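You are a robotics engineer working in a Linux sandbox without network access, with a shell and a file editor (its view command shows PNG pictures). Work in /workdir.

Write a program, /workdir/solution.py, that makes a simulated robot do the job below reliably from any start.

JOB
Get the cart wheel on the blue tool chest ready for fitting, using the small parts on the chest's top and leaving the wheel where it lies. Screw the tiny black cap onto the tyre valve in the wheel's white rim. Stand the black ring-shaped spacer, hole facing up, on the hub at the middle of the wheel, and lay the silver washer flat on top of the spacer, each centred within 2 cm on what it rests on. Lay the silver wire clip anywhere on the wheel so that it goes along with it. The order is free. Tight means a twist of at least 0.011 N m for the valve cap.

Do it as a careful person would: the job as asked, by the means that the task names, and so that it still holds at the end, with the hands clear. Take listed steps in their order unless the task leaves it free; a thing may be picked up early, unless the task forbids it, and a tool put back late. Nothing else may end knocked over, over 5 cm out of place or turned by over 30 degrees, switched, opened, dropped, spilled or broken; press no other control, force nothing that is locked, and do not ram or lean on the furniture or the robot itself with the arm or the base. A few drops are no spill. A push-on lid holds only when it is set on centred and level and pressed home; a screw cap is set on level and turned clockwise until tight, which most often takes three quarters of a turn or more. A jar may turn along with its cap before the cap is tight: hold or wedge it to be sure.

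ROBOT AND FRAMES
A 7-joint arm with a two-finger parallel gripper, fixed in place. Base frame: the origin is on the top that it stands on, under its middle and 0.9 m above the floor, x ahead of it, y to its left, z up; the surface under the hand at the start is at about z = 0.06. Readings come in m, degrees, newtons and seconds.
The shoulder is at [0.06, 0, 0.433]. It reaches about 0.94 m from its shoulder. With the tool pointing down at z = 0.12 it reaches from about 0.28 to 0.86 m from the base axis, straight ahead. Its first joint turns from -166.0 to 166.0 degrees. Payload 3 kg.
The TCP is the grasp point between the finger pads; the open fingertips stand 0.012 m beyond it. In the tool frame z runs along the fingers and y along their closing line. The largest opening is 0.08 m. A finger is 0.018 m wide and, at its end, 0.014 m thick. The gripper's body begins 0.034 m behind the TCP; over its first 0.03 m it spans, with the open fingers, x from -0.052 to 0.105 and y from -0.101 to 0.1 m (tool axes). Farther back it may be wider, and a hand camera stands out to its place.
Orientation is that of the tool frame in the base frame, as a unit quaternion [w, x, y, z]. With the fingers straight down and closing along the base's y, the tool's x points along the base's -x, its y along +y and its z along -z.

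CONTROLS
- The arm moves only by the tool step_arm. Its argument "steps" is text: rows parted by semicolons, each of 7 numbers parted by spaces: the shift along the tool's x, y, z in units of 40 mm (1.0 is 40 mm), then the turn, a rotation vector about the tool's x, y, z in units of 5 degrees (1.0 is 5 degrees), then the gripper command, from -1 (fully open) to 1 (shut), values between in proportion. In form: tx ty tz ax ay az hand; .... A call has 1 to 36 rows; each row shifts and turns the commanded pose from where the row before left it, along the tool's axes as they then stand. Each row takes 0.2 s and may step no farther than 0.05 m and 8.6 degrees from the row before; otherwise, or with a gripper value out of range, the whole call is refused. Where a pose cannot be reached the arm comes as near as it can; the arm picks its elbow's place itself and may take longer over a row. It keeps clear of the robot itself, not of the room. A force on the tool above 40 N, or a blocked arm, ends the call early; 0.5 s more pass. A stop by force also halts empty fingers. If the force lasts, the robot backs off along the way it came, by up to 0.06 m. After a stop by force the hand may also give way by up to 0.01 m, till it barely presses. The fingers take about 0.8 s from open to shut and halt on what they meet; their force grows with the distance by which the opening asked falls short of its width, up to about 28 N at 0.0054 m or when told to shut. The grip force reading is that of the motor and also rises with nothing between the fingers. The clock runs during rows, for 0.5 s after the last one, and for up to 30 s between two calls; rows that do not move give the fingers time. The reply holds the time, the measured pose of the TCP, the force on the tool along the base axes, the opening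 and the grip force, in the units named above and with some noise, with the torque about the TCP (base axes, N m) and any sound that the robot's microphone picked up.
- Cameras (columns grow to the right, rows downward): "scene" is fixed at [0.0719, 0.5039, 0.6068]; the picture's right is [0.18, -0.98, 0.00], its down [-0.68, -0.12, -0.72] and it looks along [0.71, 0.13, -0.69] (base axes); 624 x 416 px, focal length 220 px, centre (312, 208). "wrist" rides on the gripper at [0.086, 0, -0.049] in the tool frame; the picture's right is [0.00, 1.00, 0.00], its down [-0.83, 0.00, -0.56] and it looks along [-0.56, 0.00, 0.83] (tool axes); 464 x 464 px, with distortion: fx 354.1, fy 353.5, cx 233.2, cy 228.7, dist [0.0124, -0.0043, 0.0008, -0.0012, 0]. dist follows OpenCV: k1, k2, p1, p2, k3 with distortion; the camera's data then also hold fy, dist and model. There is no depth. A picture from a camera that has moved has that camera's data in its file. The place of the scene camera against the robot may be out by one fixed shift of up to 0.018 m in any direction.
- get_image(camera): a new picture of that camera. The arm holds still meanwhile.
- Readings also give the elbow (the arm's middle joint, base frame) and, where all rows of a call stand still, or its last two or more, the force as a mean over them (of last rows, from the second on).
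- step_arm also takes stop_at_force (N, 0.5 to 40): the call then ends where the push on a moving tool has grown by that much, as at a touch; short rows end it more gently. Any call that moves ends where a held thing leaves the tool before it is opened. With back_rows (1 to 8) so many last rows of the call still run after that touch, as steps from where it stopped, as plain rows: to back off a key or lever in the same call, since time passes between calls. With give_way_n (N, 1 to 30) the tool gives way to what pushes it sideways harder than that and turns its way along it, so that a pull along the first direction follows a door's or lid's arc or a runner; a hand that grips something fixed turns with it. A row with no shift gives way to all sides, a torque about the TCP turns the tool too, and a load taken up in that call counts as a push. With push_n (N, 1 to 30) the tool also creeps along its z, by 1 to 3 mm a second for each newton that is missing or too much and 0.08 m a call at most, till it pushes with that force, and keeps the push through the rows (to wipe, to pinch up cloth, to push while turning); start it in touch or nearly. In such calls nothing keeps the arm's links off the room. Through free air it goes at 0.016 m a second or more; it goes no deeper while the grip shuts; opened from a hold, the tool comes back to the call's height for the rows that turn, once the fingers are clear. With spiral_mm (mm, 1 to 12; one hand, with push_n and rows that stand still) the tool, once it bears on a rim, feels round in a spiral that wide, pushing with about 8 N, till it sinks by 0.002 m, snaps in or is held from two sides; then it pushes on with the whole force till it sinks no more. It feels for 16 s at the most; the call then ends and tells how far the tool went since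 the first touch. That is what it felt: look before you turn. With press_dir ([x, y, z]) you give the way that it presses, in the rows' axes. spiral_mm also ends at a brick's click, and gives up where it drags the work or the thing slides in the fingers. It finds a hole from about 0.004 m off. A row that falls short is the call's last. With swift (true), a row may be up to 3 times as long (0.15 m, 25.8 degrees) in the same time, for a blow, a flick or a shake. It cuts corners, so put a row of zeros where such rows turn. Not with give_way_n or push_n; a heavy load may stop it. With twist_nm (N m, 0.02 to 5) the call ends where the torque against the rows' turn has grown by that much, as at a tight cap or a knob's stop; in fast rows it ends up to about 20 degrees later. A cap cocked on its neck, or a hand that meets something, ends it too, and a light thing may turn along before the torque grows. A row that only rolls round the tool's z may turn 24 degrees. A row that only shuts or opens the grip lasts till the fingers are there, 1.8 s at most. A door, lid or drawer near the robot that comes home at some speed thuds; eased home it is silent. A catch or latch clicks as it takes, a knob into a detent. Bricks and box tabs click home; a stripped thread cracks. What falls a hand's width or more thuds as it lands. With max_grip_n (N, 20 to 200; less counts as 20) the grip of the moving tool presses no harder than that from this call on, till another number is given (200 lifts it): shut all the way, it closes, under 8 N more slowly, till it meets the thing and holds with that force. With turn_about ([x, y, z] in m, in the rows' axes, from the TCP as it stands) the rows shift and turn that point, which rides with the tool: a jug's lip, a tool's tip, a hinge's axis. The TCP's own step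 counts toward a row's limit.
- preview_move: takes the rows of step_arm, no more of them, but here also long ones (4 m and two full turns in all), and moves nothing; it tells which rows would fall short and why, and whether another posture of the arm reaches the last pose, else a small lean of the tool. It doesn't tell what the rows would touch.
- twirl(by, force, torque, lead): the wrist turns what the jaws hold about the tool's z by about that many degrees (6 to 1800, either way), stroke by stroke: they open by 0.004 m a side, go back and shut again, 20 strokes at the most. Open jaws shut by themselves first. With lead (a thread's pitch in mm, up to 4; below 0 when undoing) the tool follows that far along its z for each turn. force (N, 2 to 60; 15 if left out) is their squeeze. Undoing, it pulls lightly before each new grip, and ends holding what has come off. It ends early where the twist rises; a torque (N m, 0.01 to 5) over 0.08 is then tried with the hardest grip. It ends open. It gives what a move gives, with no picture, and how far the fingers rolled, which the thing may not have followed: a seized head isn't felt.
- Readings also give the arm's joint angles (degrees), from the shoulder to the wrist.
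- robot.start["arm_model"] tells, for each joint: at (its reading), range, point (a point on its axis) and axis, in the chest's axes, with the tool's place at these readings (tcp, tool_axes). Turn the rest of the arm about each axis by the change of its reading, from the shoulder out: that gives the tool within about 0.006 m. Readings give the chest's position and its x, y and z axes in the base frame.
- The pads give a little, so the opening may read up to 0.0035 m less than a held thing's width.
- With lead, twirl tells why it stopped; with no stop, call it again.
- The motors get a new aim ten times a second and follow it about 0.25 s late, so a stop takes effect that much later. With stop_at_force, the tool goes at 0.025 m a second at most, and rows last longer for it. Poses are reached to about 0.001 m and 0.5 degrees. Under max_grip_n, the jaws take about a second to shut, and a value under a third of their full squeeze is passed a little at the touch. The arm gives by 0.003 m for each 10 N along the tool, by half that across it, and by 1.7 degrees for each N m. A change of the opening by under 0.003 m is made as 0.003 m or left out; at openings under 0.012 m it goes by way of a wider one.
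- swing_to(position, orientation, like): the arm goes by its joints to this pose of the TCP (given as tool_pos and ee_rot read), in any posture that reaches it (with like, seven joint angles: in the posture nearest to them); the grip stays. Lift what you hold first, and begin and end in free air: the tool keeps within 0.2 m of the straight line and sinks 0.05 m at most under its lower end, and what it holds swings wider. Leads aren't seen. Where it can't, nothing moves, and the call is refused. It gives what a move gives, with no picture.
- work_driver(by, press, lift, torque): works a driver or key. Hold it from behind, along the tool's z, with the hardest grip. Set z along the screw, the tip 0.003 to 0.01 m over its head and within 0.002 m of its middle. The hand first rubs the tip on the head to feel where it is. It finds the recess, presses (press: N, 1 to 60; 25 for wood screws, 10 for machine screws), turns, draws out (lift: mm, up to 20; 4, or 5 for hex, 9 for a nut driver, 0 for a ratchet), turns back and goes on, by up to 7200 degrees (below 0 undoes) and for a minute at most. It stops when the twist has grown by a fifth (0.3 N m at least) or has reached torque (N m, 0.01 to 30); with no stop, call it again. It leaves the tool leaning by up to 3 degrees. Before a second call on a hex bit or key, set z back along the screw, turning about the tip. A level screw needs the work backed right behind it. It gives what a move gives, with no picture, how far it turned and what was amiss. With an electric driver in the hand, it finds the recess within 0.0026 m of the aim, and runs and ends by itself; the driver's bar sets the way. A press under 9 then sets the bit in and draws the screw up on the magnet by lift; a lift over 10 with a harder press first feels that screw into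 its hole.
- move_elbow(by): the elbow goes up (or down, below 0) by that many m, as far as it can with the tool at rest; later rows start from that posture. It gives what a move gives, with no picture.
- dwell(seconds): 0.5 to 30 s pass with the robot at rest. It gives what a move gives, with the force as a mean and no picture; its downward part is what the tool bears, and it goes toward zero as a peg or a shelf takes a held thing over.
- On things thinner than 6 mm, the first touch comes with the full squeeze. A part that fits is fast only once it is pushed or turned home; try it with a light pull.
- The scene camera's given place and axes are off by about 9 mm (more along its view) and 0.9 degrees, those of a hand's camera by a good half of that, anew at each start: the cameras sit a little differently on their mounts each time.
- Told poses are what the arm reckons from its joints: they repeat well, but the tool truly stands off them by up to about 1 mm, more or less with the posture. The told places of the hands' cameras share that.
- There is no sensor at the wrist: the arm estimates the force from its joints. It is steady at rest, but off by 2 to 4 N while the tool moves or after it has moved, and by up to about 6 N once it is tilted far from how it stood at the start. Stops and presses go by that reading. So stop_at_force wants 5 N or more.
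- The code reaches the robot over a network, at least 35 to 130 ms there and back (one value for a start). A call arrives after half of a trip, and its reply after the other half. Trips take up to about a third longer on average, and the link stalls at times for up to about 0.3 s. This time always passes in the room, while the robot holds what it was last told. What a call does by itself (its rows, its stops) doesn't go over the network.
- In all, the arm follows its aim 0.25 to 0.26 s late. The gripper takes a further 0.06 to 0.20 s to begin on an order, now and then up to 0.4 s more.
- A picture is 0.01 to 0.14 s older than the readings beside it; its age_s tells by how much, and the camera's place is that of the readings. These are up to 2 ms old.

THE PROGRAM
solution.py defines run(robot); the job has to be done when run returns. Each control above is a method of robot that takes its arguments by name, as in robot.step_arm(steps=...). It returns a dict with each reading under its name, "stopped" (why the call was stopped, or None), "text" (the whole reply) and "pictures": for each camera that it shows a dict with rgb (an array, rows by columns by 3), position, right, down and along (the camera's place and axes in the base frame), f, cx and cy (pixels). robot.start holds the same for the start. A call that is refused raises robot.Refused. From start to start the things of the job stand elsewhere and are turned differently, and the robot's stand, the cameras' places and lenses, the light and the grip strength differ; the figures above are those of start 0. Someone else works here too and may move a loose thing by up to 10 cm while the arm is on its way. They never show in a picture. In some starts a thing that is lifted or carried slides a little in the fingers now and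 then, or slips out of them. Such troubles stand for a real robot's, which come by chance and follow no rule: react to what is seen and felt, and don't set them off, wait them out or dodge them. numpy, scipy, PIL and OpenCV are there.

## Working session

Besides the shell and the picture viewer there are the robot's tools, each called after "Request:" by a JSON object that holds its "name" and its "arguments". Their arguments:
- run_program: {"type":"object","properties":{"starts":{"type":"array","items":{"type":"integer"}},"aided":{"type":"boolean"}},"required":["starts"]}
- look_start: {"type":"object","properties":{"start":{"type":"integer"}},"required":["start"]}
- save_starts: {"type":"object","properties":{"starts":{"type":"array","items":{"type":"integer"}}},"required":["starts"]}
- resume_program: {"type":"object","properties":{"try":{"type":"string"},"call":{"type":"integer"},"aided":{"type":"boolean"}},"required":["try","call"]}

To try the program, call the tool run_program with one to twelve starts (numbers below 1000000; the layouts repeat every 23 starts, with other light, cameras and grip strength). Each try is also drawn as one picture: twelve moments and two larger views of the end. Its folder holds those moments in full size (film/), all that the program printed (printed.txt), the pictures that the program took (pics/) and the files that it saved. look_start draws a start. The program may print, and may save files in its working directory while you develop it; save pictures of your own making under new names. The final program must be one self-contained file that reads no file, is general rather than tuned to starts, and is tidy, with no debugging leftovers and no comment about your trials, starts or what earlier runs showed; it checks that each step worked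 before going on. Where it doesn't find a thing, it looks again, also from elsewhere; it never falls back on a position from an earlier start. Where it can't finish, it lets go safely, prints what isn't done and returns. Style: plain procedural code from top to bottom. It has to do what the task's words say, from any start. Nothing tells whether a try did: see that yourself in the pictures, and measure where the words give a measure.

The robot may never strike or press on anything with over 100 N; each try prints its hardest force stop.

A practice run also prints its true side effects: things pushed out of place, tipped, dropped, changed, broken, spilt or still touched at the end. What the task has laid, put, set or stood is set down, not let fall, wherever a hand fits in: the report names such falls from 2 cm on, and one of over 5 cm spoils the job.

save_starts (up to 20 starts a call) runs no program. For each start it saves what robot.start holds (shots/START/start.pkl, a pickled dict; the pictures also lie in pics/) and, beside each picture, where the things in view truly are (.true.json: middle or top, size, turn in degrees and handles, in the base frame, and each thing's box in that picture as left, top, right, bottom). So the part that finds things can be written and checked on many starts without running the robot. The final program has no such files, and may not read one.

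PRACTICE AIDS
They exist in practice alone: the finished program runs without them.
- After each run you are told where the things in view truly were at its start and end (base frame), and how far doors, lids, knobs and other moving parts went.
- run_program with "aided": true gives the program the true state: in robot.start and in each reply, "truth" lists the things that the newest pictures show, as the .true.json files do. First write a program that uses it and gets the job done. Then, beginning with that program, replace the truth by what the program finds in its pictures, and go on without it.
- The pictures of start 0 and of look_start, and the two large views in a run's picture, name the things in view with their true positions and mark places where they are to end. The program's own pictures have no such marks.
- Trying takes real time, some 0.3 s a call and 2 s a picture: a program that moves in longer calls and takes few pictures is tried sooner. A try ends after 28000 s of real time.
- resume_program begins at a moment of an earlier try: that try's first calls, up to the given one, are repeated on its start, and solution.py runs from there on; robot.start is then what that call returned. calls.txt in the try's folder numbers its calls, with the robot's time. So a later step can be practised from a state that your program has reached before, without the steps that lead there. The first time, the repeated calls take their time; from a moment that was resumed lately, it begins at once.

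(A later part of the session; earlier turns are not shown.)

View /workdir/viz/scenes0.png

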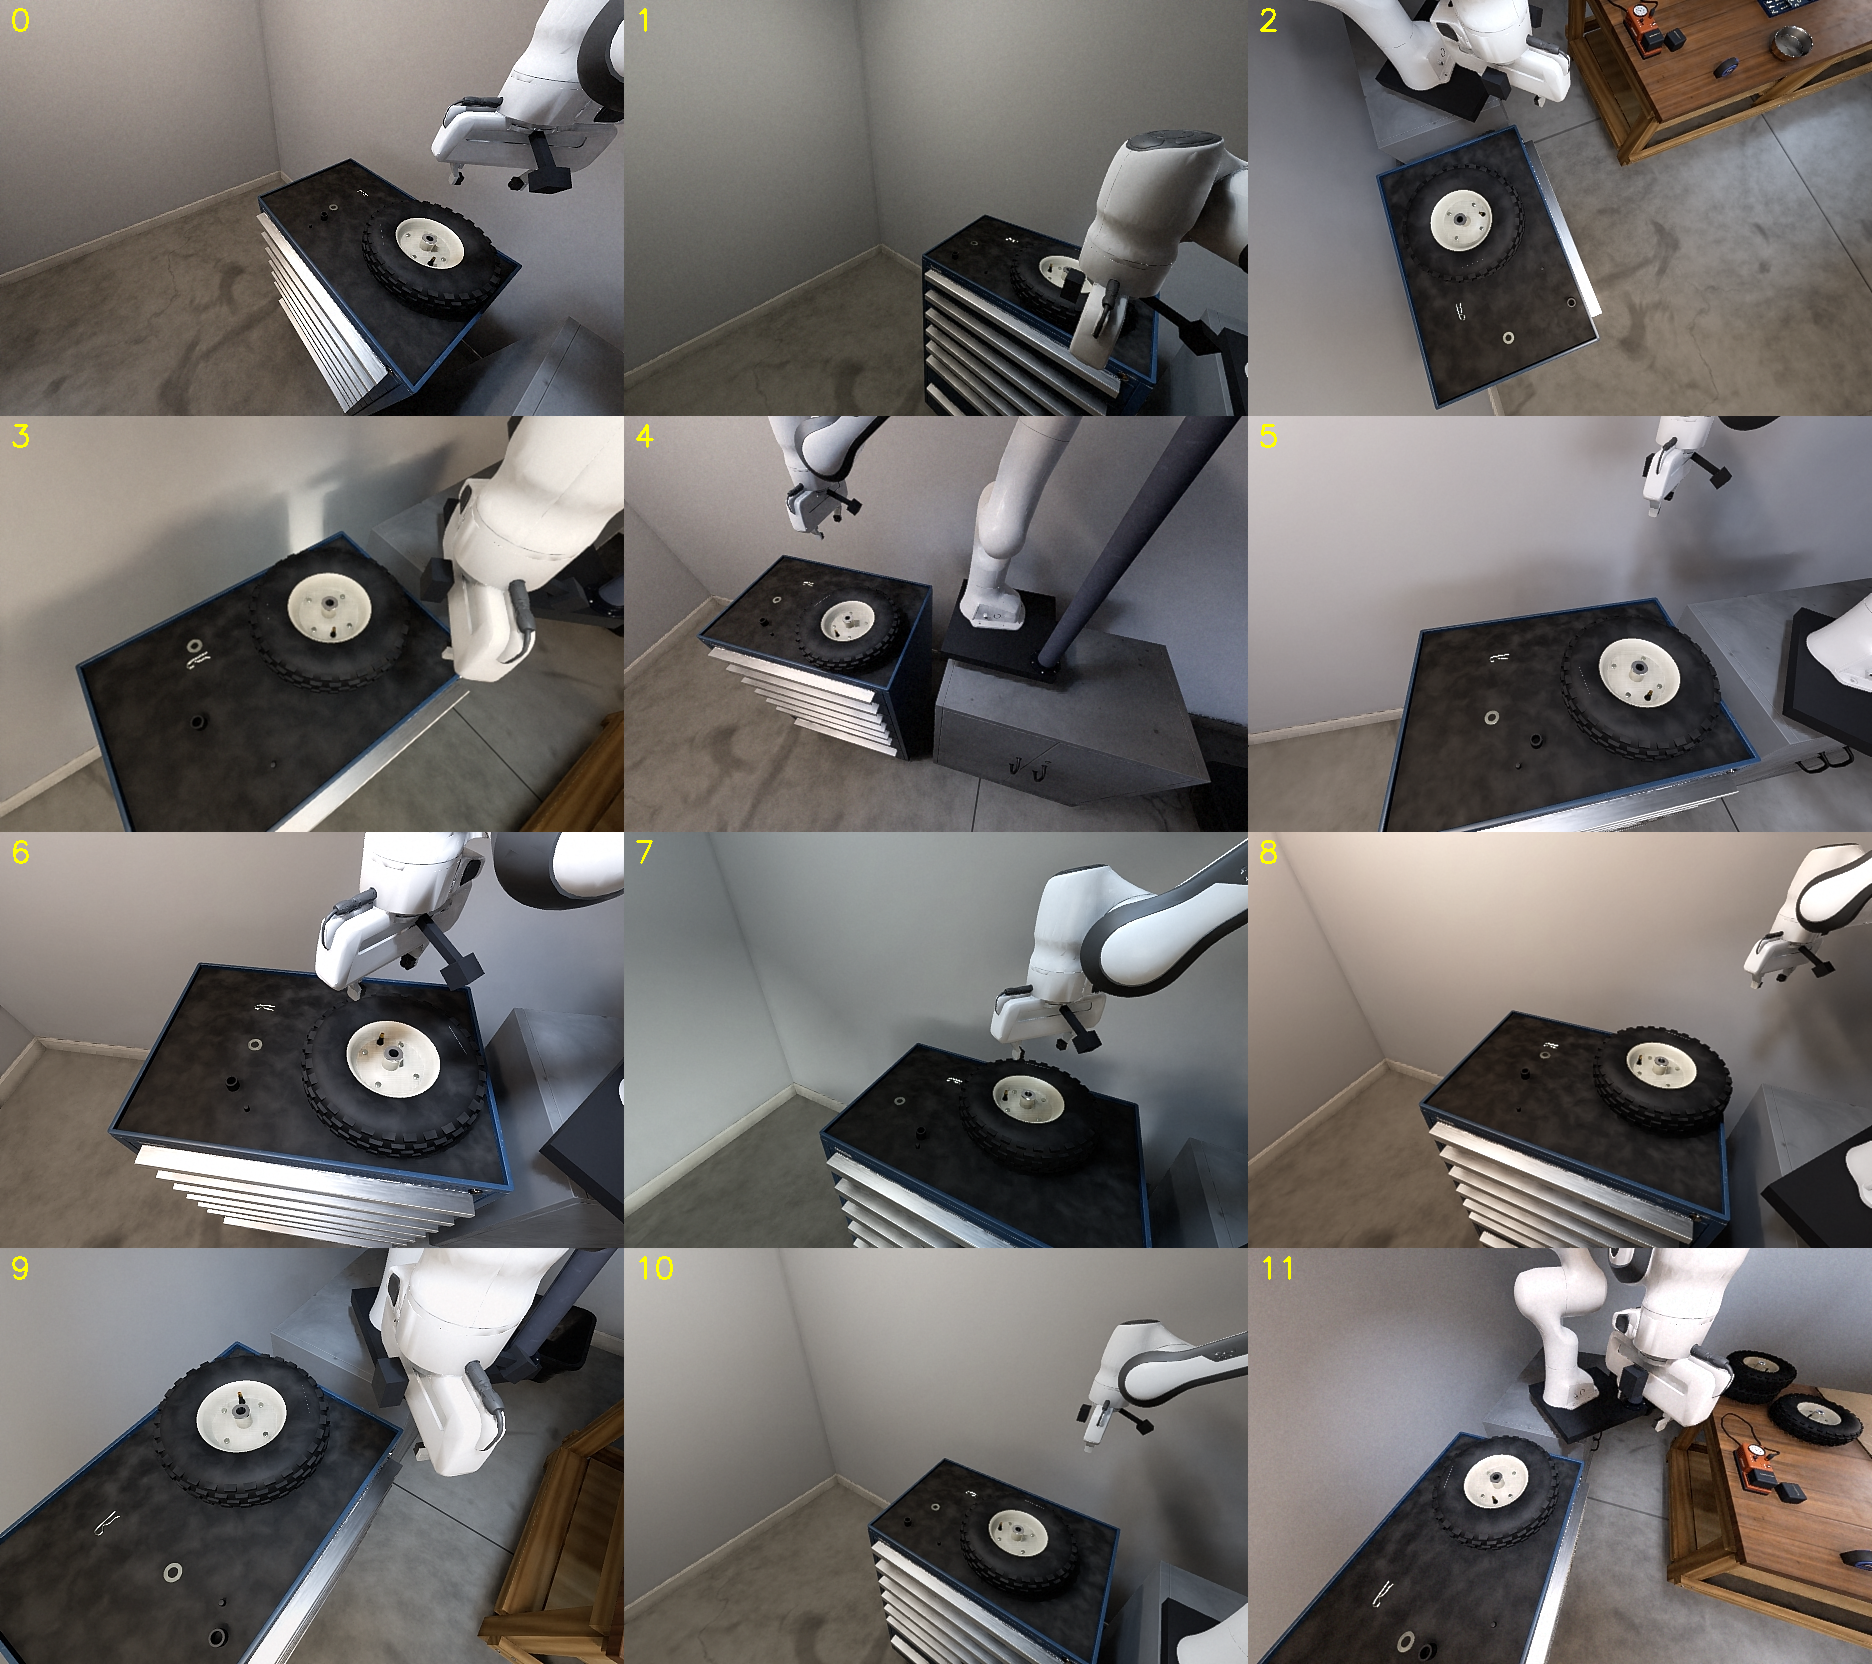

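View /workdir/viz/scenes1.png

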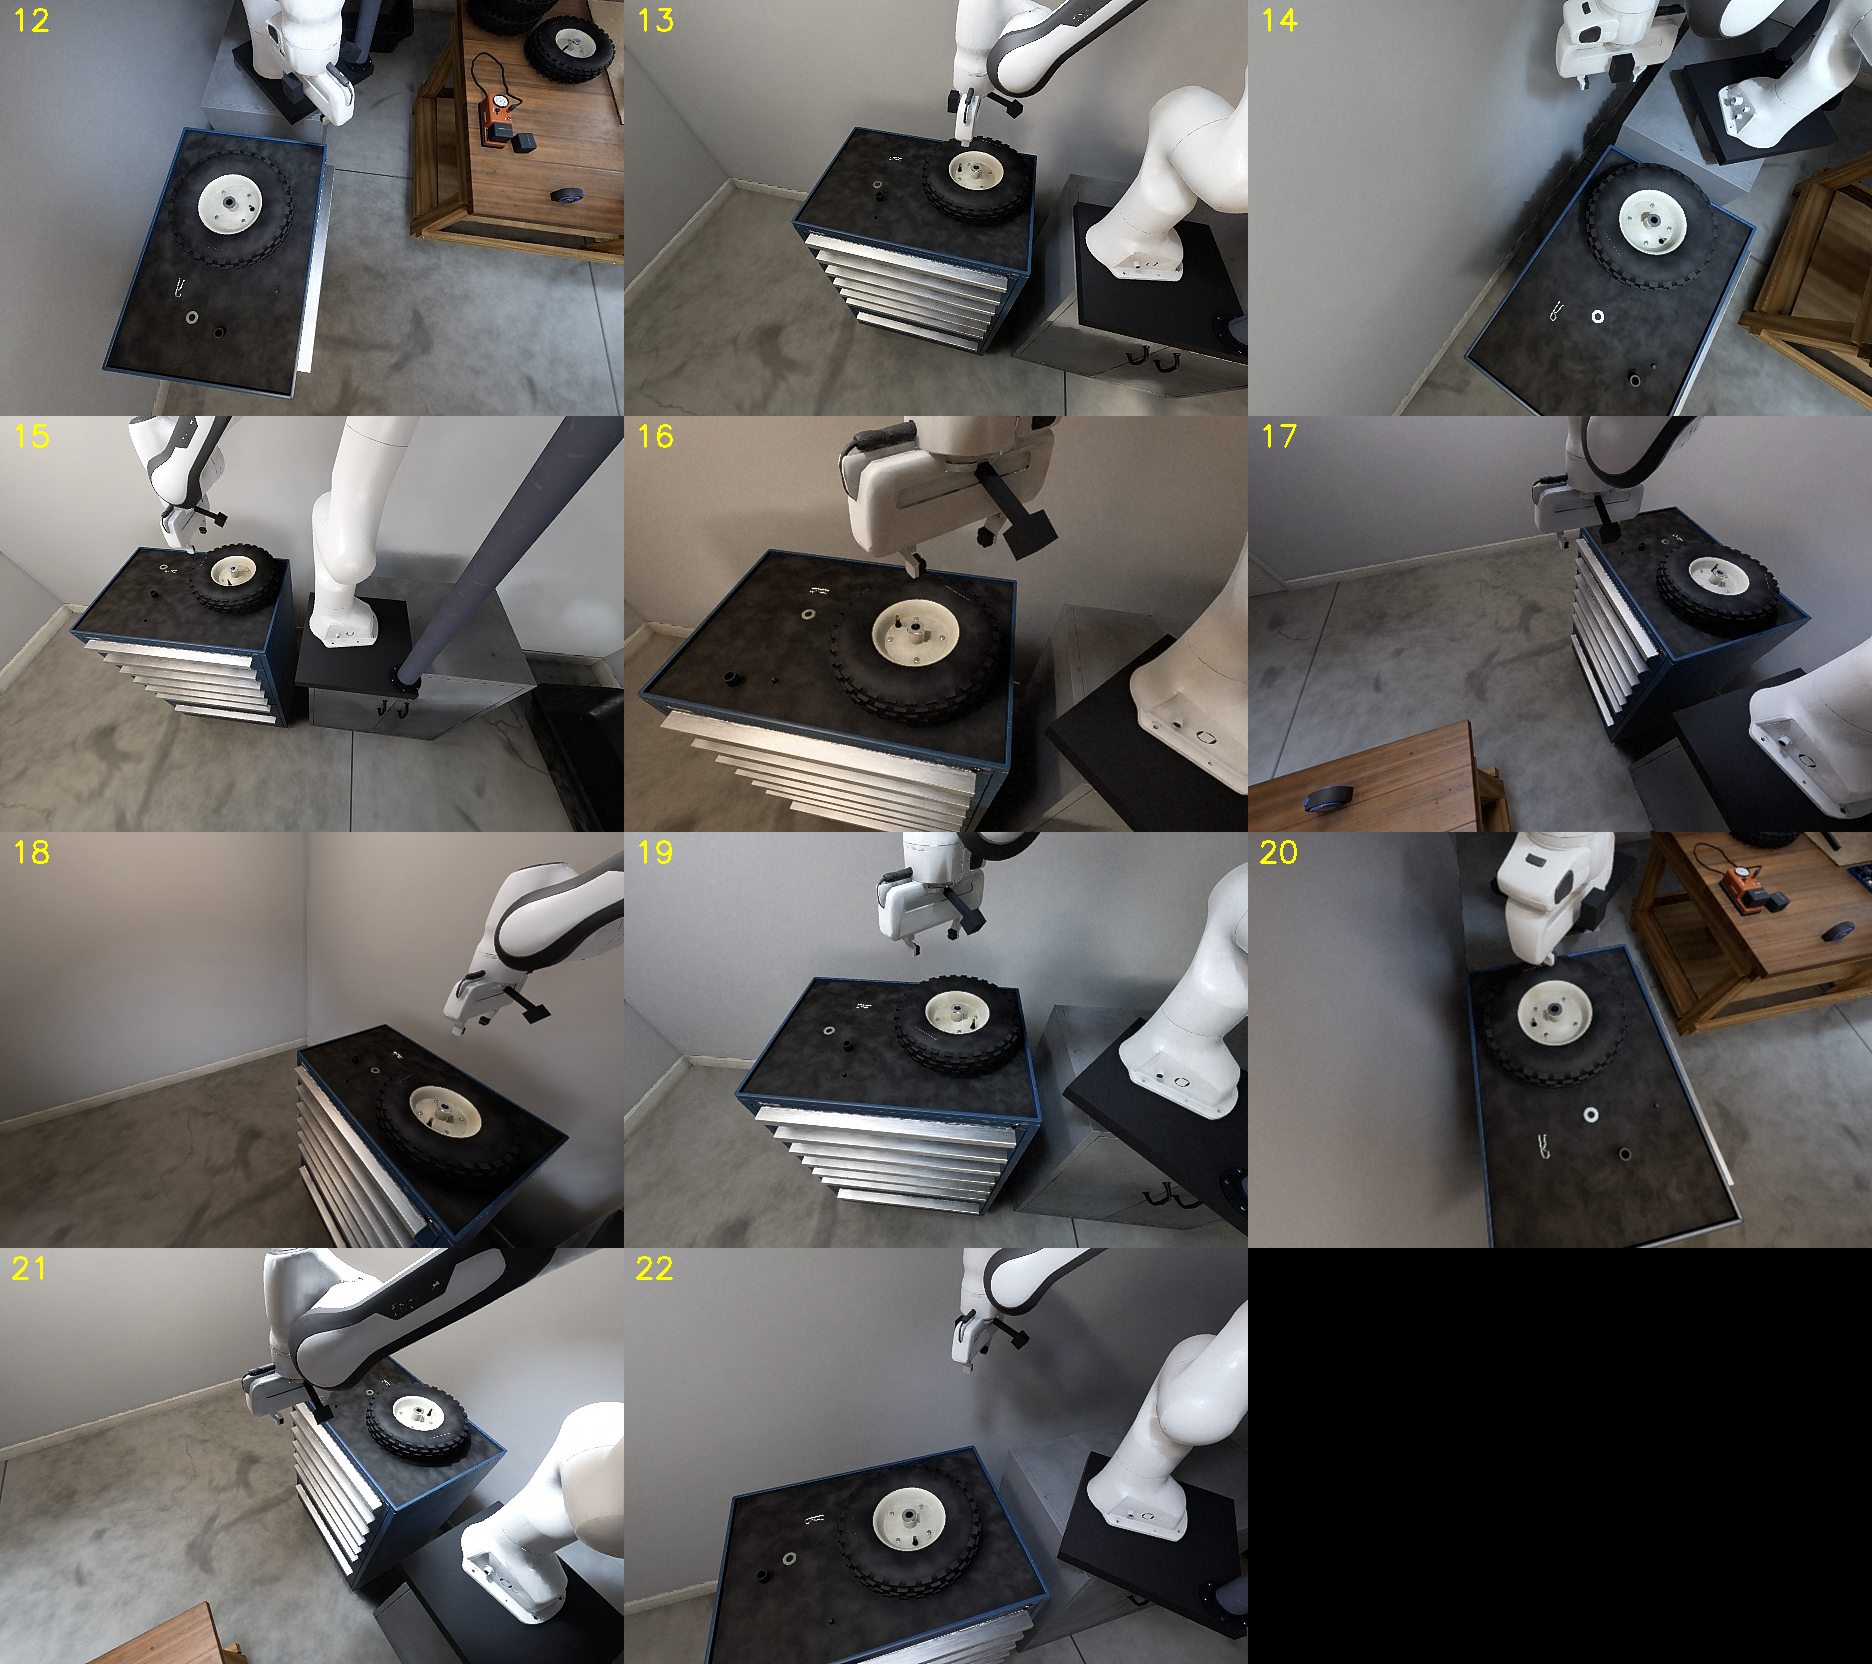

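```bash
cd /workdir; mkdir -p dev; cat > dev/base.py <<'E'
import numpy as np, cv2, pickle, os, time
from scipy.spatial.transform import Rotation as Rot
np.set_printoptions(precision=4, suppress=True, linewidth=160)
S = {}
LOG = []
def pose(r=None):
    r = r or S['last']
    w, x, y, z = r['ee_rot']
    return np.array(r['tool_pos'], float), Rot.from_quat([x, y, z, w]).as_matrix()
def down(yaw, tilt=0.0):
    """yaw: heading (deg) of the tool's -x; tilt: fingers lean toward the heading"""
    return (Rot.from_euler('z', yaw, degrees=True) * Rot.from_euler('y', 180 - tilt, degrees=True)).as_matrix()
def grip_value(w): return float(np.clip(1 - 2 * w / 0.08, -1, 1))
def rows_to(p, R, g, step=0.045, turn=8.0):
    p0, R0 = pose()
    rv = Rot.from_matrix(R0.T @ R).as_rotvec()
    n = int(max(1, np.ceil(np.linalg.norm(p - p0) / step), np.ceil(np.degrees(np.linalg.norm(rv)) / turn)))
    out = []
    for i in range(n):
        Ri = R0 @ Rot.from_rotvec(rv * i / n).as_matrix()
        out.append([*(Ri.T @ (p - p0) / n / 0.04), *(np.degrees(rv) / n / 5), g])
    return out
def text(rows): return '; '.join(' '.join('%.5f' % v for v in r) for r in rows)
def call(name, verbose=False, **kw):
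    r = getattr(S['robot'], name)(**kw)
    if 'tool_pos' in r: S['last'] = r
    if verbose: print(name, {k: v for k, v in kw.items() if k != 'steps'}, '->', r['text'].replace('\n', ' | '))
    return r
def move(p, R, g=None, step=0.045, turn=8.0, verbose=False, **kw):
    if g is not None: S['g'] = g
    p = np.array(p, float)
    rows = rows_to(p, R, S['g'], step, turn)
    while rows:
        r = call('step_arm', verbose, steps=text(rows[:36]), **kw); rows = rows[36:]
        if r['stopped']: print('STOPPED', r['stopped']); break
    q, Q = pose()
    print('move err mm', (q - p) * 1000, 'deg', np.degrees(Rot.from_matrix(R.T @ Q).as_rotvec()), 'J', r['joint angles'], 't', r['time_s'])
    return r
def snap(tag='', cam='wrist'):
    r = call('get_image', camera=cam)
    LOG.append(dict(tag=tag, pic=r['pictures'][cam], r={k: v for k, v in r.items() if k != 'pictures'}))
    return r
def begin(robot):
    S.update(robot=robot, last=robot.start, g=-1.0)
    T = {}
    for t in robot.start.get('truth', []): T[t['name']] = t
    return T
def finish():
    pickle.dump(LOG, open('log.pkl', 'wb'))
CAM_P = np.array([0.086, 0, -0.049]); CAM_A = np.array([-0.5622, 0, 0.827])
def look_at(pt, R, dist):
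    return np.array(pt) - R @ (CAM_P + CAM_A * dist)
E
cat > dev/e1.py <<'E'
def run(robot):
    T = begin(robot)
    print(os.getcwd(), robot.start.keys(), robot.start.get('truth'))
    w = np.array(T['cart wheel']['centre']); 
    az = np.degrees(np.arctan2(w[1], w[0] - 0.06))
    top = np.array([w[0], w[1], 0.13])
    r = move(look_at(top, down(az, -20), 0.25), down(az, -20), verbose=True)
    print(r.keys(), r['pictures'].keys())
    r = snap('w0'); print(r.keys(), r['text'])
    move(look_at(top, down(az, -34), 0.20), down(az, -34)); snap('w1')
    for yaw in (0, 45, 90, -45, -90):
        R = down(az + yaw)
        move(np.array([w[0], w[1], 0.19]), R); snap('wy%d' % yaw)
    move(np.array([w[0], w[1], 0.25]), down(az))
    for n in ('valve cap', 'wheel spacer', 'axle washer', 'axle clip'):
        c = np.array(T[n]['centre']); az = np.degrees(np.arctan2(c[1], c[0] - 0.06))
        move(c + [0, 0, 0.15], down(az)); snap(n + ' far')
        move(c + [0, 0, 0.05], down(az)); snap(n)
        move(c + [0, 0, 0.15], down(az))
    finish()
E
cat dev/base.py dev/e1.py > solution.py
```

```text
(no output)
```

Request:
{"name": "run_program", "arguments": {"starts": [13], "aided": true}}

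```text
start 13: the program ran to its end; ended at 35 s after 35 calls; force stops 0; side effects: none; picture: runs/004_start13/film.png
truly, at the start (base frame, m): cart wheel middle [0.451, -0.155, 0.103], turned -14.0 degrees; wheel spacer middle [0.723, -0.031, 0.071], turned 98.0 degrees; axle washer middle [0.753, -0.085, 0.061], turned -125.0 degrees; axle clip middle [0.736, -0.213, 0.061], turned 90.0 degrees; valve cap middle [0.71, 0.04, 0.066], turned 90.0 degrees; top tool chest drawer middle [0.6, -0.01, -0.03], slid to 0.0 (shut 0.0, open 0.375)
truly, at the end (base frame, m): cart wheel middle [0.451, -0.155, 0.103], turned -14.0 degrees; wheel spacer middle [0.723, -0.031, 0.071], turned 98.0 degrees; axle washer middle [0.753, -0.085, 0.061], turned -125.0 degrees; axle clip middle [0.736, -0.213, 0.061], turned 90.0 degrees; top tool chest drawer middle [0.6, -0.01, -0.03], slid to 0.0 (shut 0.0, open 0.375); second tool chest drawer middle [0.6, -0.01, -0.126], slid to 0.0 (shut 0.0, open 0.375)
truly, parts that move: top tool chest drawer slides from 0 (shut) to 375 (open) mm: 0 at the start, 0 to 0 on the way, 0 at the end; second tool chest drawer slides from 0 (shut) to 375 (open) mm: 0 at the start, 0 to 0 on the way, 0 at the end; third tool chest drawer slides from 0 (shut) to 375 (open) mm: 0 at the start, 0 to 0 on the way, 0 at the end
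 J [10.6, 1.6, -32.3, 135.9, 1.0, 62.7, -0.9] t 1.4
dict_keys(['stopped', 'text', 'time_s', 'tool_pos', 'ee_rot', 'ft_force', 'torque', 'gripper_width', 'grip_force', 'joint angles', 'elbow', "joints allow a turn about the tool's z of", 'chest position', 'chest axes', 'truth', 'pictures']) dict_keys([])
dict_keys(['stopped', 'text', 'taken', 'truth', 'pictures']) taken
move err mm [-0.132   0.4091 -0.485 ] deg [-0.0101  0.2453 -0.2774] J [6.5, 24.5, -29.6, 117.2, 10.6, 76.3, -8.8] t 2.5
move err mm [ 0.5 -0.7  0.2] deg [ 0.0696 -0.2467  0.0515] J [9.9, 10.1, -28.7, 152.0, 14.4, 19.4, -10.3] t 4.2
move err mm [-0.2  0.2  0.2] deg [0.1781 0.271  0.0589] J [2.2, 9.4, -21.7, 152.2, 9.5, 19.4, -51.5] t 6.2
move err mm [-0.6  0.2  0.5] deg [-0.0304 -0.1592 -0.0216] J [-5.9, 8.8, -14.4, 152.3, 7.1, 19.2, -95.2] t 8.1
move err mm [0.  0.4 0.7] deg [-0.063  -0.0958  0.2789] J [18.5, 11.0, -36.3, 151.8, 18.9, 20.3, 31.8] t 12.2
move err mm [ 0.1 -0.3  0.2] deg [-0.0948 -0.0644 -0.2755] J [26.2, 12.7, -43.0, 151.3, 24.5, 21.0, 72.1] t 14.1
move err mm [-0.6 -0.4 -0.1] deg [-0.091  0.134 -0.195] J [20.1, -2.4, -42.4, 152.4, -3.2, 29.5, 1.9] t 17.2
move err mm [ 0.5 -1.4  0.7] deg [-0.3399 -0.125  -0.0297] J [24.0, 36.0, -22.7, 103.4, 19.3, 44.3, -12.3] t 20.2
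move err mm [-0.1  0.4 -0.1] deg [ 0.347  -0.1039  0.4282] J [22.5, 47.7, -19.8, 100.4, 24.7, 36.1, -14.6] t 22.3
move err mm [ 0.3 -0.3  0.1] deg [-0.2398  0.3367 -0.1479] J [24.7, 36.3, -23.3, 103.1, 19.7, 44.8, -12.3] t 23.6
move err mm [ 0.   0.2 -0.3] deg [-0.0054 -0.2291 -0.1564] J [19.3, 37.9, -24.6, 100.3, 20.8, 46.2, -12.8] t 24.6
move err mm [ 0.2 -0.3  0.3] deg [0.2317 0.1092 0.1872] J [16.8, 49.1, -21.2, 97.1, 25.6, 38.7, -15.1] t 26.1
move err mm [-0.3 -0.2 -0.6] deg [ 0.1145 -0.0027  0.1872] J [19.5, 38.0, -24.9, 100.2, 20.7, 46.5, -12.3] t 27.4
move err mm [ 0.5  0.8 -0.1] deg [-0.3223  0.3642 -0.455 ] J [12.9, 44.8, -24.2, 89.6, 22.3, 50.9, -13.0] t 28.4
move err mm [ 1.4 -0.9  1. ] deg [ 0.0934 -0.3502  0.0027] J [11.1, 55.5, -21.6, 86.6, 26.3, 42.6, -14.4] t 29.7
move err mm [-0.6  0.3  0. ] deg [-0.2358 -0.1004  0.1171] J [13.2, 44.4, -24.5, 90.5, 22.4, 49.9, -12.5] t 31.1
move err mm [ 0.1 -0.2  0. ] deg [0.     0.     0.1166] J [4.8, 47.4, -28.0, 86.7, 25.8, 52.4, -13.9] t 32.3
move err mm [0.2 0.1 0.2] deg [ 0.2092 -0.1482  0.0033] J [1.6, 57.7, -23.6, 83.2, 28.3, 44.9, -14.9] t 33.6
move err mm [0.  0.2 0. ] deg [ 0.2092 -0.1482  0.0033] J [5.1, 47.4, -28.3, 86.9, 25.9, 52.2, -14.0] t 34.9
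```

```bash
cd /workdir; ls -R runs/004_start13 | head -70; head -c 3000 runs/004_start13/printed.txt; head -20 runs/004_start13/calls.txt
```

```text
runs/004_start13:
calls.txt
film
film.png
log.pkl
pics
printed.txt
solution.py

runs/004_start13/film:
00_0s.png
01_6s.png
02_6s.png
03_12s.png
04_17s.png
05_17s.png
06_22s.png
07_22s.png
08_27s.png
09_34s.png
10_34s.png
11_35s.png

runs/004_start13/pics:
000_scene.json
000_scene.png
000_wrist.json
000_wrist.png
002_wrist.json
002_wrist.png
004_wrist.json
004_wrist.png
006_wrist.json
006_wrist.png
009_wrist.json
009_wrist.png
011_wrist.json
011_wrist.png
014_wrist.json
014_wrist.png
016_wrist.json
016_wrist.png
020_wrist.json
020_wrist.png
023_wrist.json
023_wrist.png
026_wrist.json
026_wrist.png
028_wrist.json
028_wrist.png
032_wrist.json
032_wrist.png
034_wrist.json
034_wrist.png
037_wrist.json
037_wrist.png
040_wrist.json
040_wrist.png
/workdir/runs/004_start13 dict_keys(['stopped', 'text', 'time_s', 'tool_pos', 'ee_rot', 'ft_force', 'torque', 'gripper_width', 'grip_force', 'joint angles', 'elbow', 'chest position', 'chest axes', 'truth', 'pictures', 'arm_model']) [{'name': 'cart wheel', 'centre': [0.451, -0.155, 0.103], 'size': [0.33, 0.33, 0.085], 'yaw': -14.0, 'tilt': 0, 'foot_top_z': [0.06, 0.145]}, {'name': 'wheel spacer', 'centre': [0.723, -0.031, 0.071], 'size': [0.024, 0.024, 0.022], 'yaw': 98.0, 'tilt': 0, 'foot_top_z': [0.06, 0.082]}, {'name': 'axle washer', 'centre': [0.753, -0.085, 0.061], 'size': [0.03, 0.03, 0.002], 'yaw': -125.0, 'tilt': 0, 'foot_top_z': [0.06, 0.062]}, {'name': 'axle clip', 'centre': [0.736, -0.213, 0.061], 'size': [0.016, 0.003, 0.048], 'yaw': 90.0, 'tilt': 90, 'foot_top_z': [0.06, 0.063]}, {'name': 'valve cap', 'centre': [0.71, 0.04, 0.066], 'size': [0.01, 0.009, 0.012], 'yaw': 90.0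, 'tilt': 0, 'foot_top_z': [0.06, 0.072]}, {'name': 'top tool chest drawer', 'centre': [0.6, -0.01, -0.03], 'handles': [[0.6, 0.152, 0.012]], 'moves': 'slides', 'axis': [0.0, 1.0, 0.0], 'now': 0.0, 'shut_open': [0.0, 0.375]}]
step_arm {} -> time_s: 1.4 | tool_pos: [0.4535, -0.1566, 0.2967] | ee_rot: [-0.17, 0.185, 0.967, 0.033] | ft_force: [-1.3, 2.0, -0.2] | torque: [-0.15, 0.05, 0.11] | gripper_width: 0.0801 | grip_force: 0.1 | joint angles: [10.6, 1.6, -32.3, 135.9, 1.0, 62.7, -0.9] | elbow: [0.145, -0.0289, 0.7471] | joints allow a turn about the tool's z of: [120.0, -200.0] | chest position: [-0.0, -0.0001, 0.433] | chest axes: [[1.0, 0.0, 0.0], [0.0, 1.0, 0.0], [0.0, 0.0, 1.0]]
move err mm [-0.0039 -0.6074 -0.1937] deg [-0.0654 -0.0483  0.0253] J [10.6, 1.6, -32.3, 135.9, 1.0, 62.7, -0.9] t 1.4
dict_keys(['stopped', 'text', 'time_s', 'tool_pos', 'ee_rot', 'ft_force', 'torque', 'gripper_width', 'grip_force', 'joint angles', 'elbow', "joints allow a turn about the tool's z of", 'chest position', 'chest axes', 'truth', 'pictures']) dict_keys([])
dict_keys(['stopped', 'text', 'taken', 'truth', 'pictures']) taken
move err mm [-0.132   0.4091 -0.485 ] deg [-0.0101  0.2453 -0.2774] J [6.5, 24.5, -29.6, 117.2, 10.6, 76.3, -8.8] t 2.5
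move err mm [ 0.5 -0.7  0.2] deg [ 0.0696 -0.2467  0.0515] J [9.9, 10.1, -28.7, 152.0, 14.4, 19.4, -10.3] t 4.2
move err mm [-0.2  0.2  0.2] deg [0.1781 0.271  0.0589] J [2.2, 9.4, -21.7, 152.2, 9.5, 19.4, -51.5] t 6.2
move err mm [-0.6  0.2  0.5] deg [-0.0304 -0.1592 -0.0216] J [-5.9, 8.8, -14.4, 152.3, 7.1, 19.2, -95.2] t 8.1
move err mm [0.  0.4 0.7] deg [-0.063  -0.0958  0.2789] J [18.5, 11.0, -36.3, 151.8, 18.9, 20.3, 31.8] t 12.2
move err mm [ 0.1 -0.3  0.2] deg [-0.0948 -0.0644 -0.2755] J [26.2, 12.7, -43.0, 151.3, 24.5, 21.0, 72.1] t 14.1
move err mm [-0.6 -0.4 -0.1] deg [-0.091  0.134 -0.195] J [20.1, -2.4, -42.4, 152.4, -3.2, 29.5, 1.9] t 17.2
move err mm [ 0.5 -1.4  0.7] deg [-0.3399 -0.125  -0.0297] J [24.0, 36.0, -22.7, 103.4, 19.3, 44.3, -12.3] t 20.2
move err mm [-0.1  0.4 -0.1] deg [ 0.347  -0.1039  0.4282] J [22.5, 47.7, 1 1.4 s step_arm
2 1.5 s get_image
3 2.5 s step_arm
4 2.6 s get_image
5 4.2 s step_arm
6 4.3 s get_image
7 6.2 s step_arm
8 6.2 s get_image
9 8.1 s step_arm
10 8.2 s get_image
11 12.2 s step_arm
12 12.3 s get_image
13 14.1 s step_arm
14 14.2 s get_image
15 17.2 s step_arm
16 20.2 s step_arm
17 20.3 s get_image
18 22.3 s step_arm
19 22.4 s get_image
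20 23.6 s step_arm
```

View /workdir/runs/004_start13/film.png

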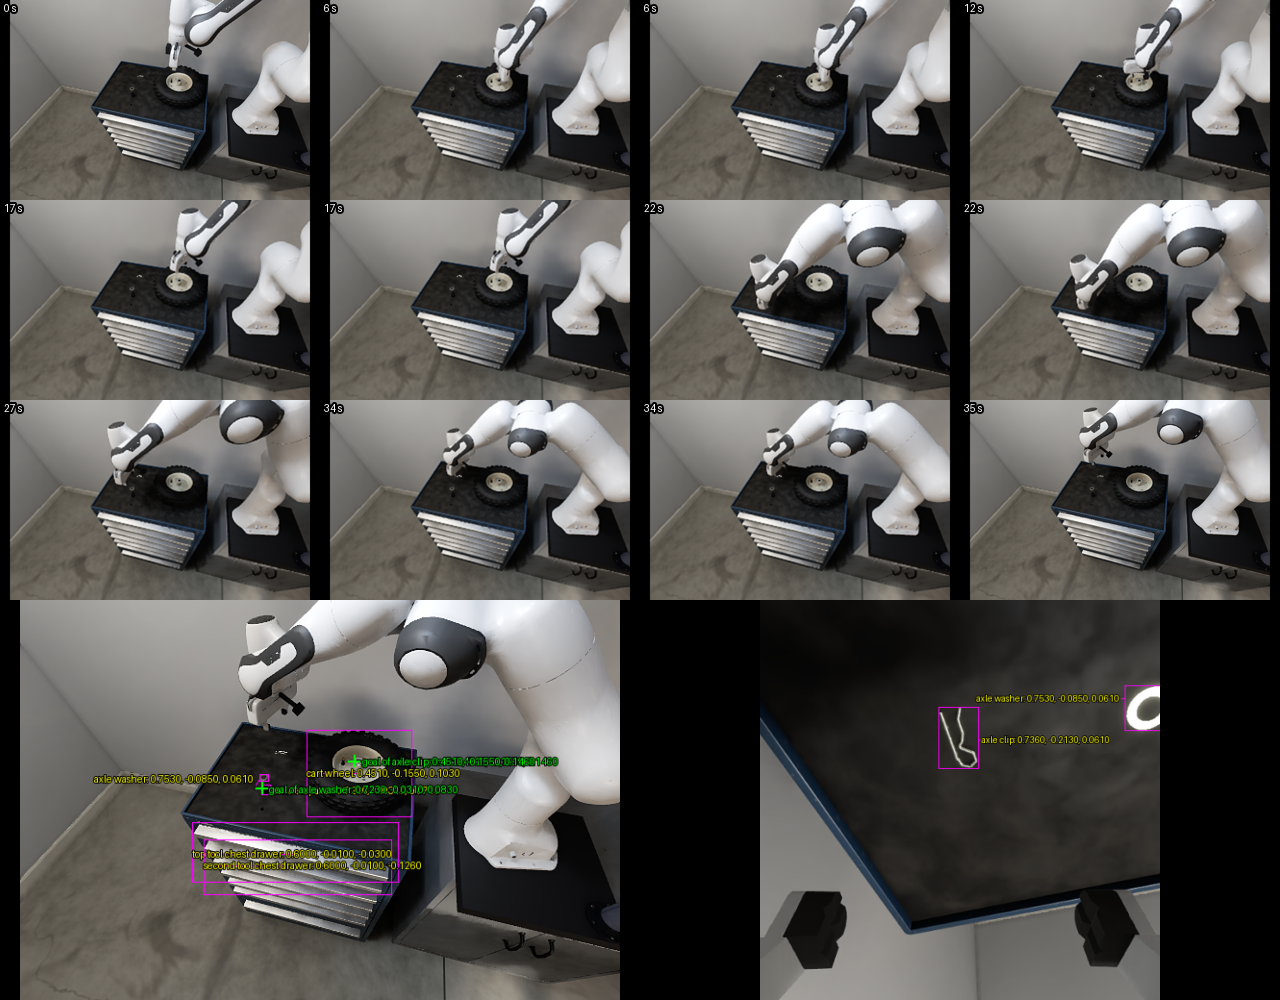

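```bash
cd /workdir; cat > viz/mont.py <<'E'
import sys, pickle, numpy as np, cv2
def montage(ims, cols, out, labels=None):
    ims=[i.copy() for i in ims]
    if labels:
        for i,l in zip(ims,labels): cv2.putText(i,str(l),(5,18),0,0.55,(0,255,255),1,cv2.LINE_AA)
    h=max(i.shape[0] for i in ims); w=max(i.shape[1] for i in ims)
    ims=[np.pad(i,((0,h-i.shape[0]),(0,w-i.shape[1]),(0,0))) for i in ims]
    while len(ims)%cols: ims.append(ims[0]*0)
    cv2.imwrite(out,np.vstack([np.hstack(ims[k:k+cols]) for k in range(0,len(ims),cols)]))
if __name__=='__main__':
    L=pickle.load(open(sys.argv[1]+'/log.pkl','rb'))
    a,b=int(sys.argv[2]),int(sys.argv[3]); cols=int(sys.argv[4]) if len(sys.argv)>4 else 4
    gam=float(sys.argv[5]) if len(sys.argv)>5 else 1
    L2=L[a:b]
    montage([((l['pic']['rgb'][:,:,::-1]/255.)**gam*255).astype(np.uint8) for l in L2],cols,'viz/m.png',['%d %s'%(a+i,l['tag']) for i,l in enumerate(L2)])
    print(len(L))
E
python3 viz/mont.py runs/004_start13 0 16 4
```

```text
15
```

View /workdir/viz/m.png

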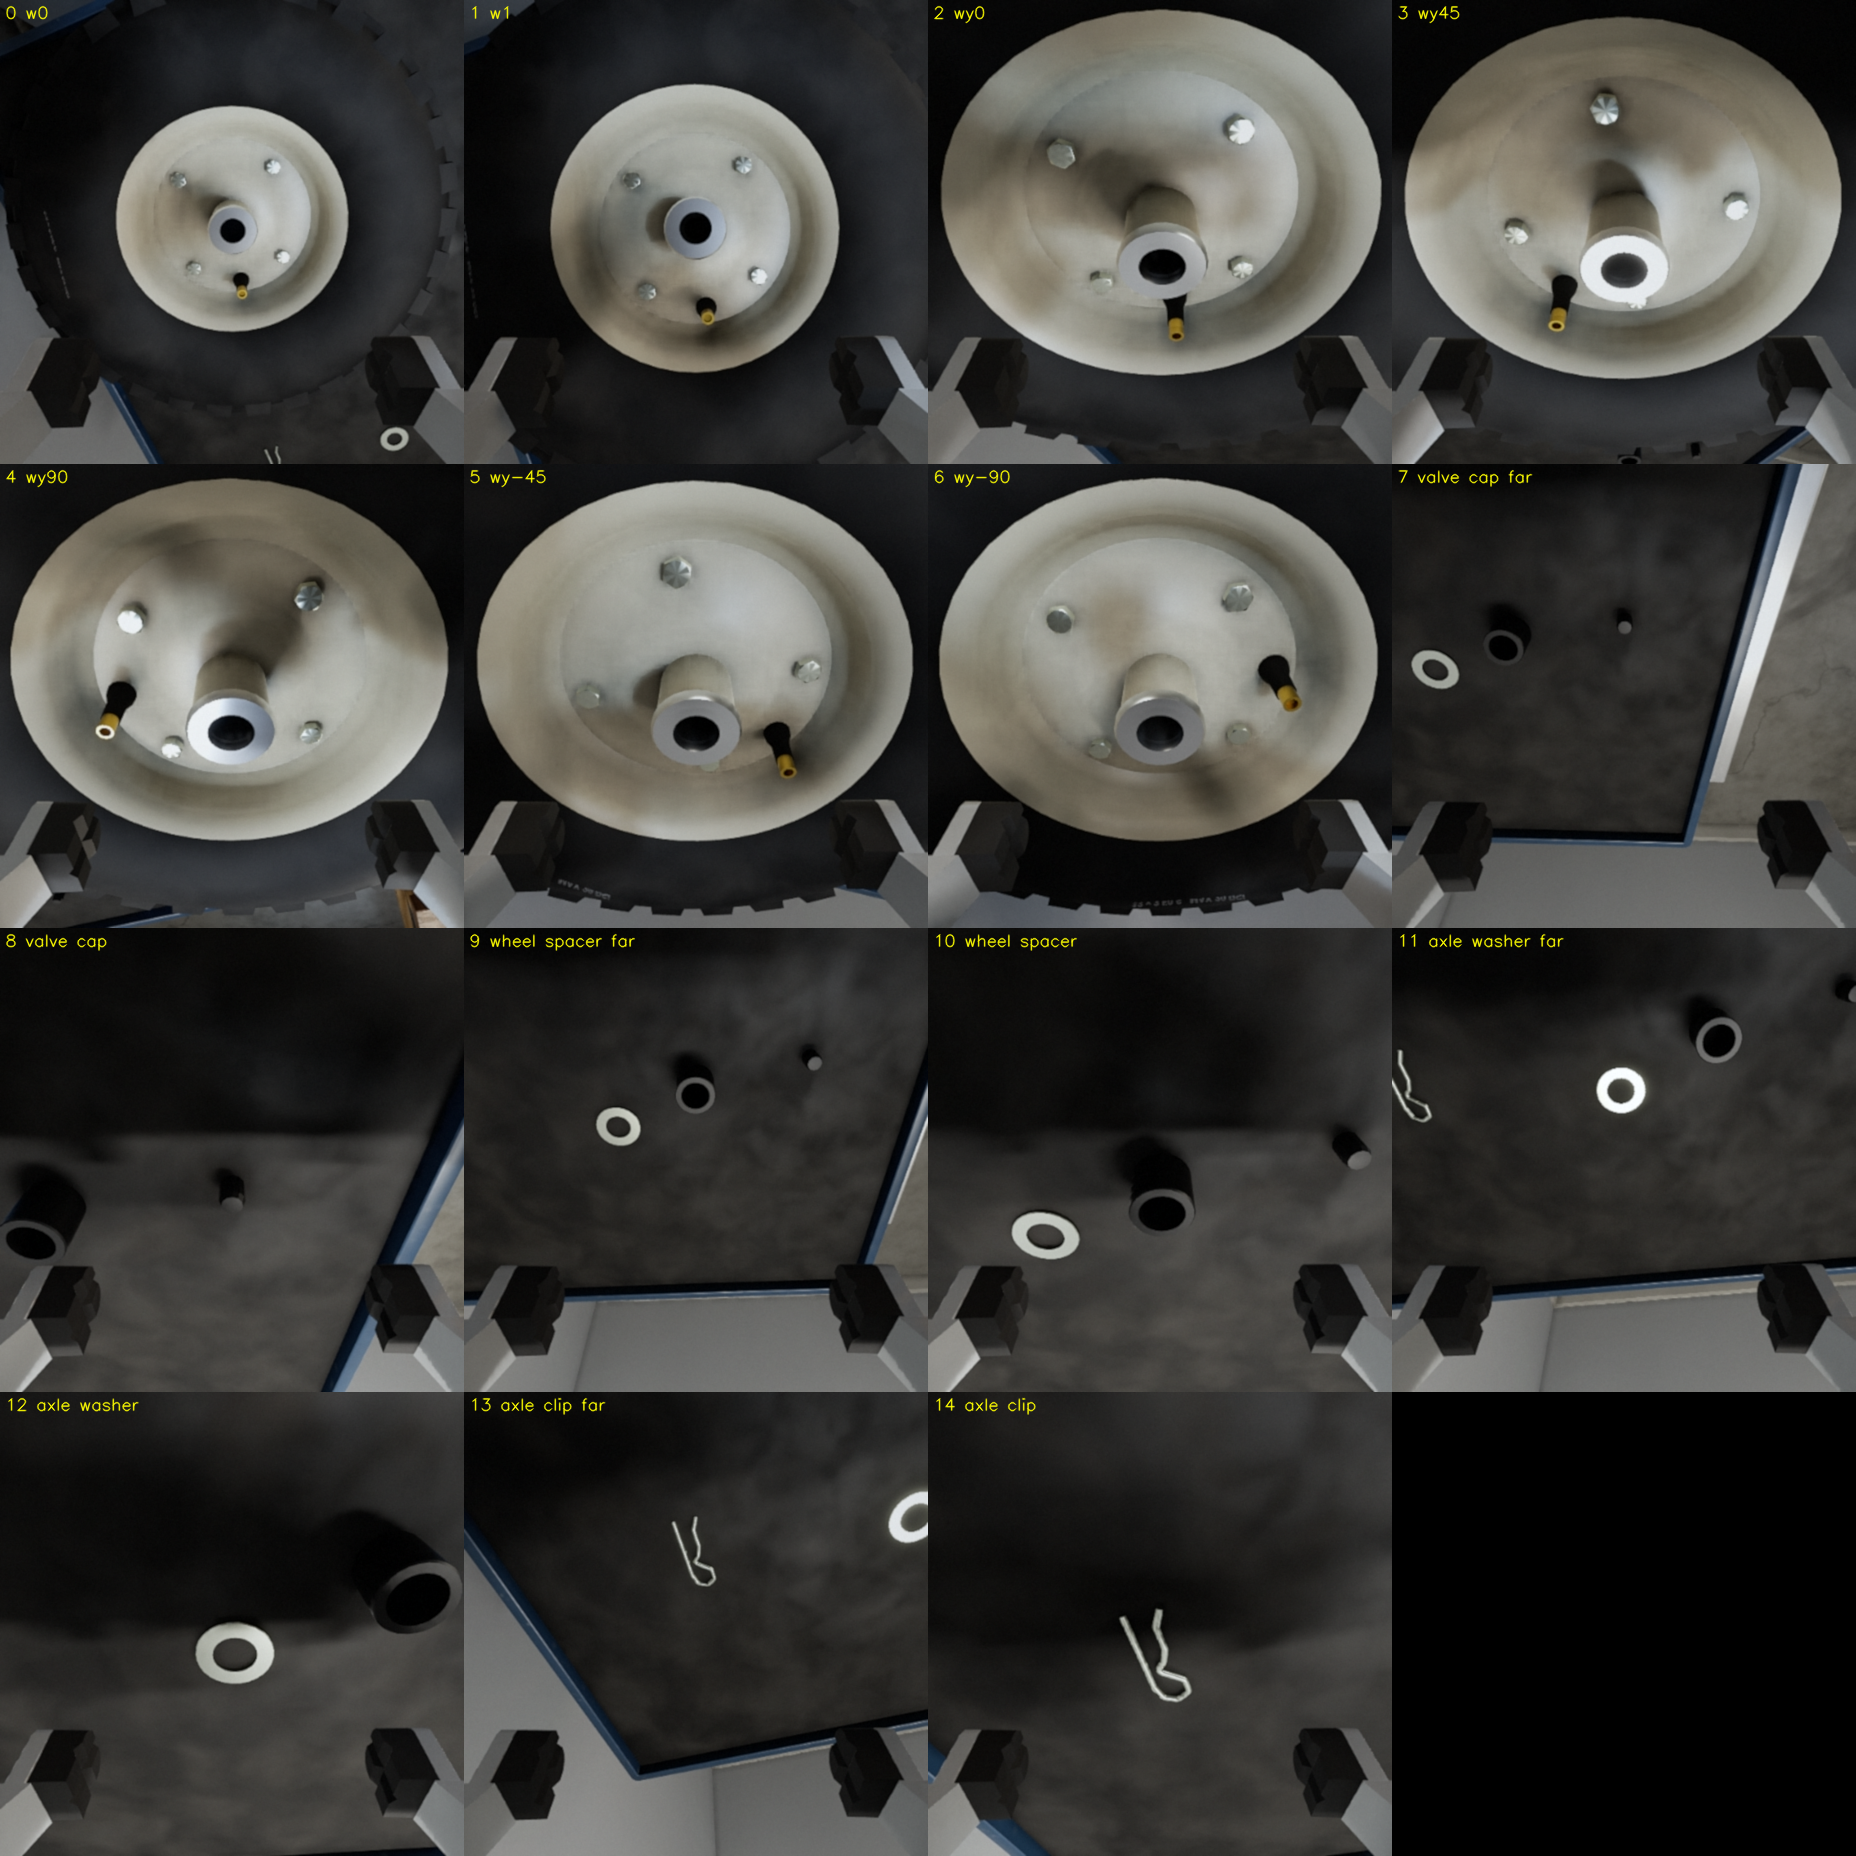

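```bash
cd /workdir; cat > viz/z1.py <<'E'
import pickle, numpy as np, cv2, sys
sys.path.insert(0,'viz'); from mont import montage
L=pickle.load(open('runs/004_start13/log.pkl','rb'))
def crop(i,c,h=40,gam=1,k=5):
    im=L[i]['pic']['rgb'][:,:,::-1]
    im=np.pad(im,((h,h),(h,h),(0,0)))[c[1]:c[1]+2*h,c[0]:c[0]+2*h]
    im=((im/255.)**gam*255).astype(np.uint8)
    return cv2.resize(im,None,fx=k,fy=k,interpolation=cv2.INTER_CUBIC)
montage([crop(1,(243,310)),crop(2,(247,320)),crop(3,(168,305)),crop(4,(112,248)),crop(5,(318,286)),crop(6,(354,220)),crop(8,(232,262),gam=.5),crop(10,(424,220),gam=.5),crop(7,(232,155),gam=.5),crop(9,(348,130),gam=.5),crop(10,(234,265),gam=.5),crop(14,(228,265),h=50,k=4)],4,'viz/m.png')
print(L[0]['pic'].keys(), L[0]['r']['truth'])
for l in L: print(l['pic']['age_s'], l['pic']['position'], l['pic']['along'])
E
python3 viz/z1.py
```

```text
dict_keys(['position', 'right', 'down', 'along', 'f', 'cx', 'cy', 'fy', 'dist', 'model', 'age_s', 'rgb']) [{'name': 'cart wheel', 'centre': [0.451, -0.155, 0.103], 'size': [0.33, 0.33, 0.085], 'yaw': -14.0, 'tilt': 0, 'foot_top_z': [0.06, 0.145]}, {'name': 'wheel spacer', 'centre': [0.723, -0.031, 0.071], 'size': [0.024, 0.024, 0.022], 'yaw': 98.0, 'tilt': 0, 'foot_top_z': [0.06, 0.082]}, {'name': 'axle washer', 'centre': [0.753, -0.085, 0.061], 'size': [0.03, 0.03, 0.002], 'yaw': -125.0, 'tilt': 0, 'foot_top_z': [0.06, 0.062]}, {'name': 'axle clip', 'centre': [0.736, -0.213, 0.061], 'size': [0.016, 0.003, 0.048], 'yaw': 90.0, 'tilt': 90, 'foot_top_z': [0.06, 0.063]}, {'name': 'top tool chest drawer', 'centre': [0.6, -0.01, -0.03], 'handles': [[0.6, 0.152, 0.012]], 'moves': 'slides', 'axis': [0.0, 1.0, 0.0], 'now': 0.0, 'shut_open': [0.0, 0.375]}]
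0.098 [ 0.3939 -0.1328  0.3733] [ 0.2295 -0.0896 -0.9692]
0.096 [ 0.4509 -0.1544  0.3309] [ 0.001   0.0023 -1.    ]
0.108 [ 0.3711 -0.1233  0.2398] [ 0.5253 -0.2122 -0.8241]
0.098 [ 0.3715 -0.1883  0.2404] [ 0.5147  0.2163 -0.8296]
0.11 [ 0.4187 -0.2351  0.2405] [ 0.2084  0.5242 -0.8257]
0.102 [ 0.4172 -0.0752  0.2404] [ 0.2202 -0.5183 -0.8263]
0.091 [ 0.4825 -0.0749  0.2399] [-0.2038 -0.5251 -0.8263]
0.089 [0.6243 0.0333 0.2667] [ 0.5618  0.0386 -0.8264]
0.105 [0.6238 0.0359 0.1659] [ 0.5623  0.0265 -0.8266]
0.115 [ 0.6367 -0.027   0.2709] [ 0.5645 -0.0262 -0.8251]
0.097 [ 0.6371 -0.0266  0.1715] [ 0.5606 -0.031  -0.8275]
0.097 [ 0.6679 -0.0748  0.2615] [ 0.5539 -0.061  -0.8304]
0.085 [ 0.6685 -0.0751  0.1612] [ 0.5623 -0.0723 -0.8238]
0.085 [ 0.6536 -0.1873  0.261 ] [ 0.5359 -0.1723 -0.8265]
0.107 [ 0.6535 -0.1866  0.1608] [ 0.5357 -0.1728 -0.8265]
```

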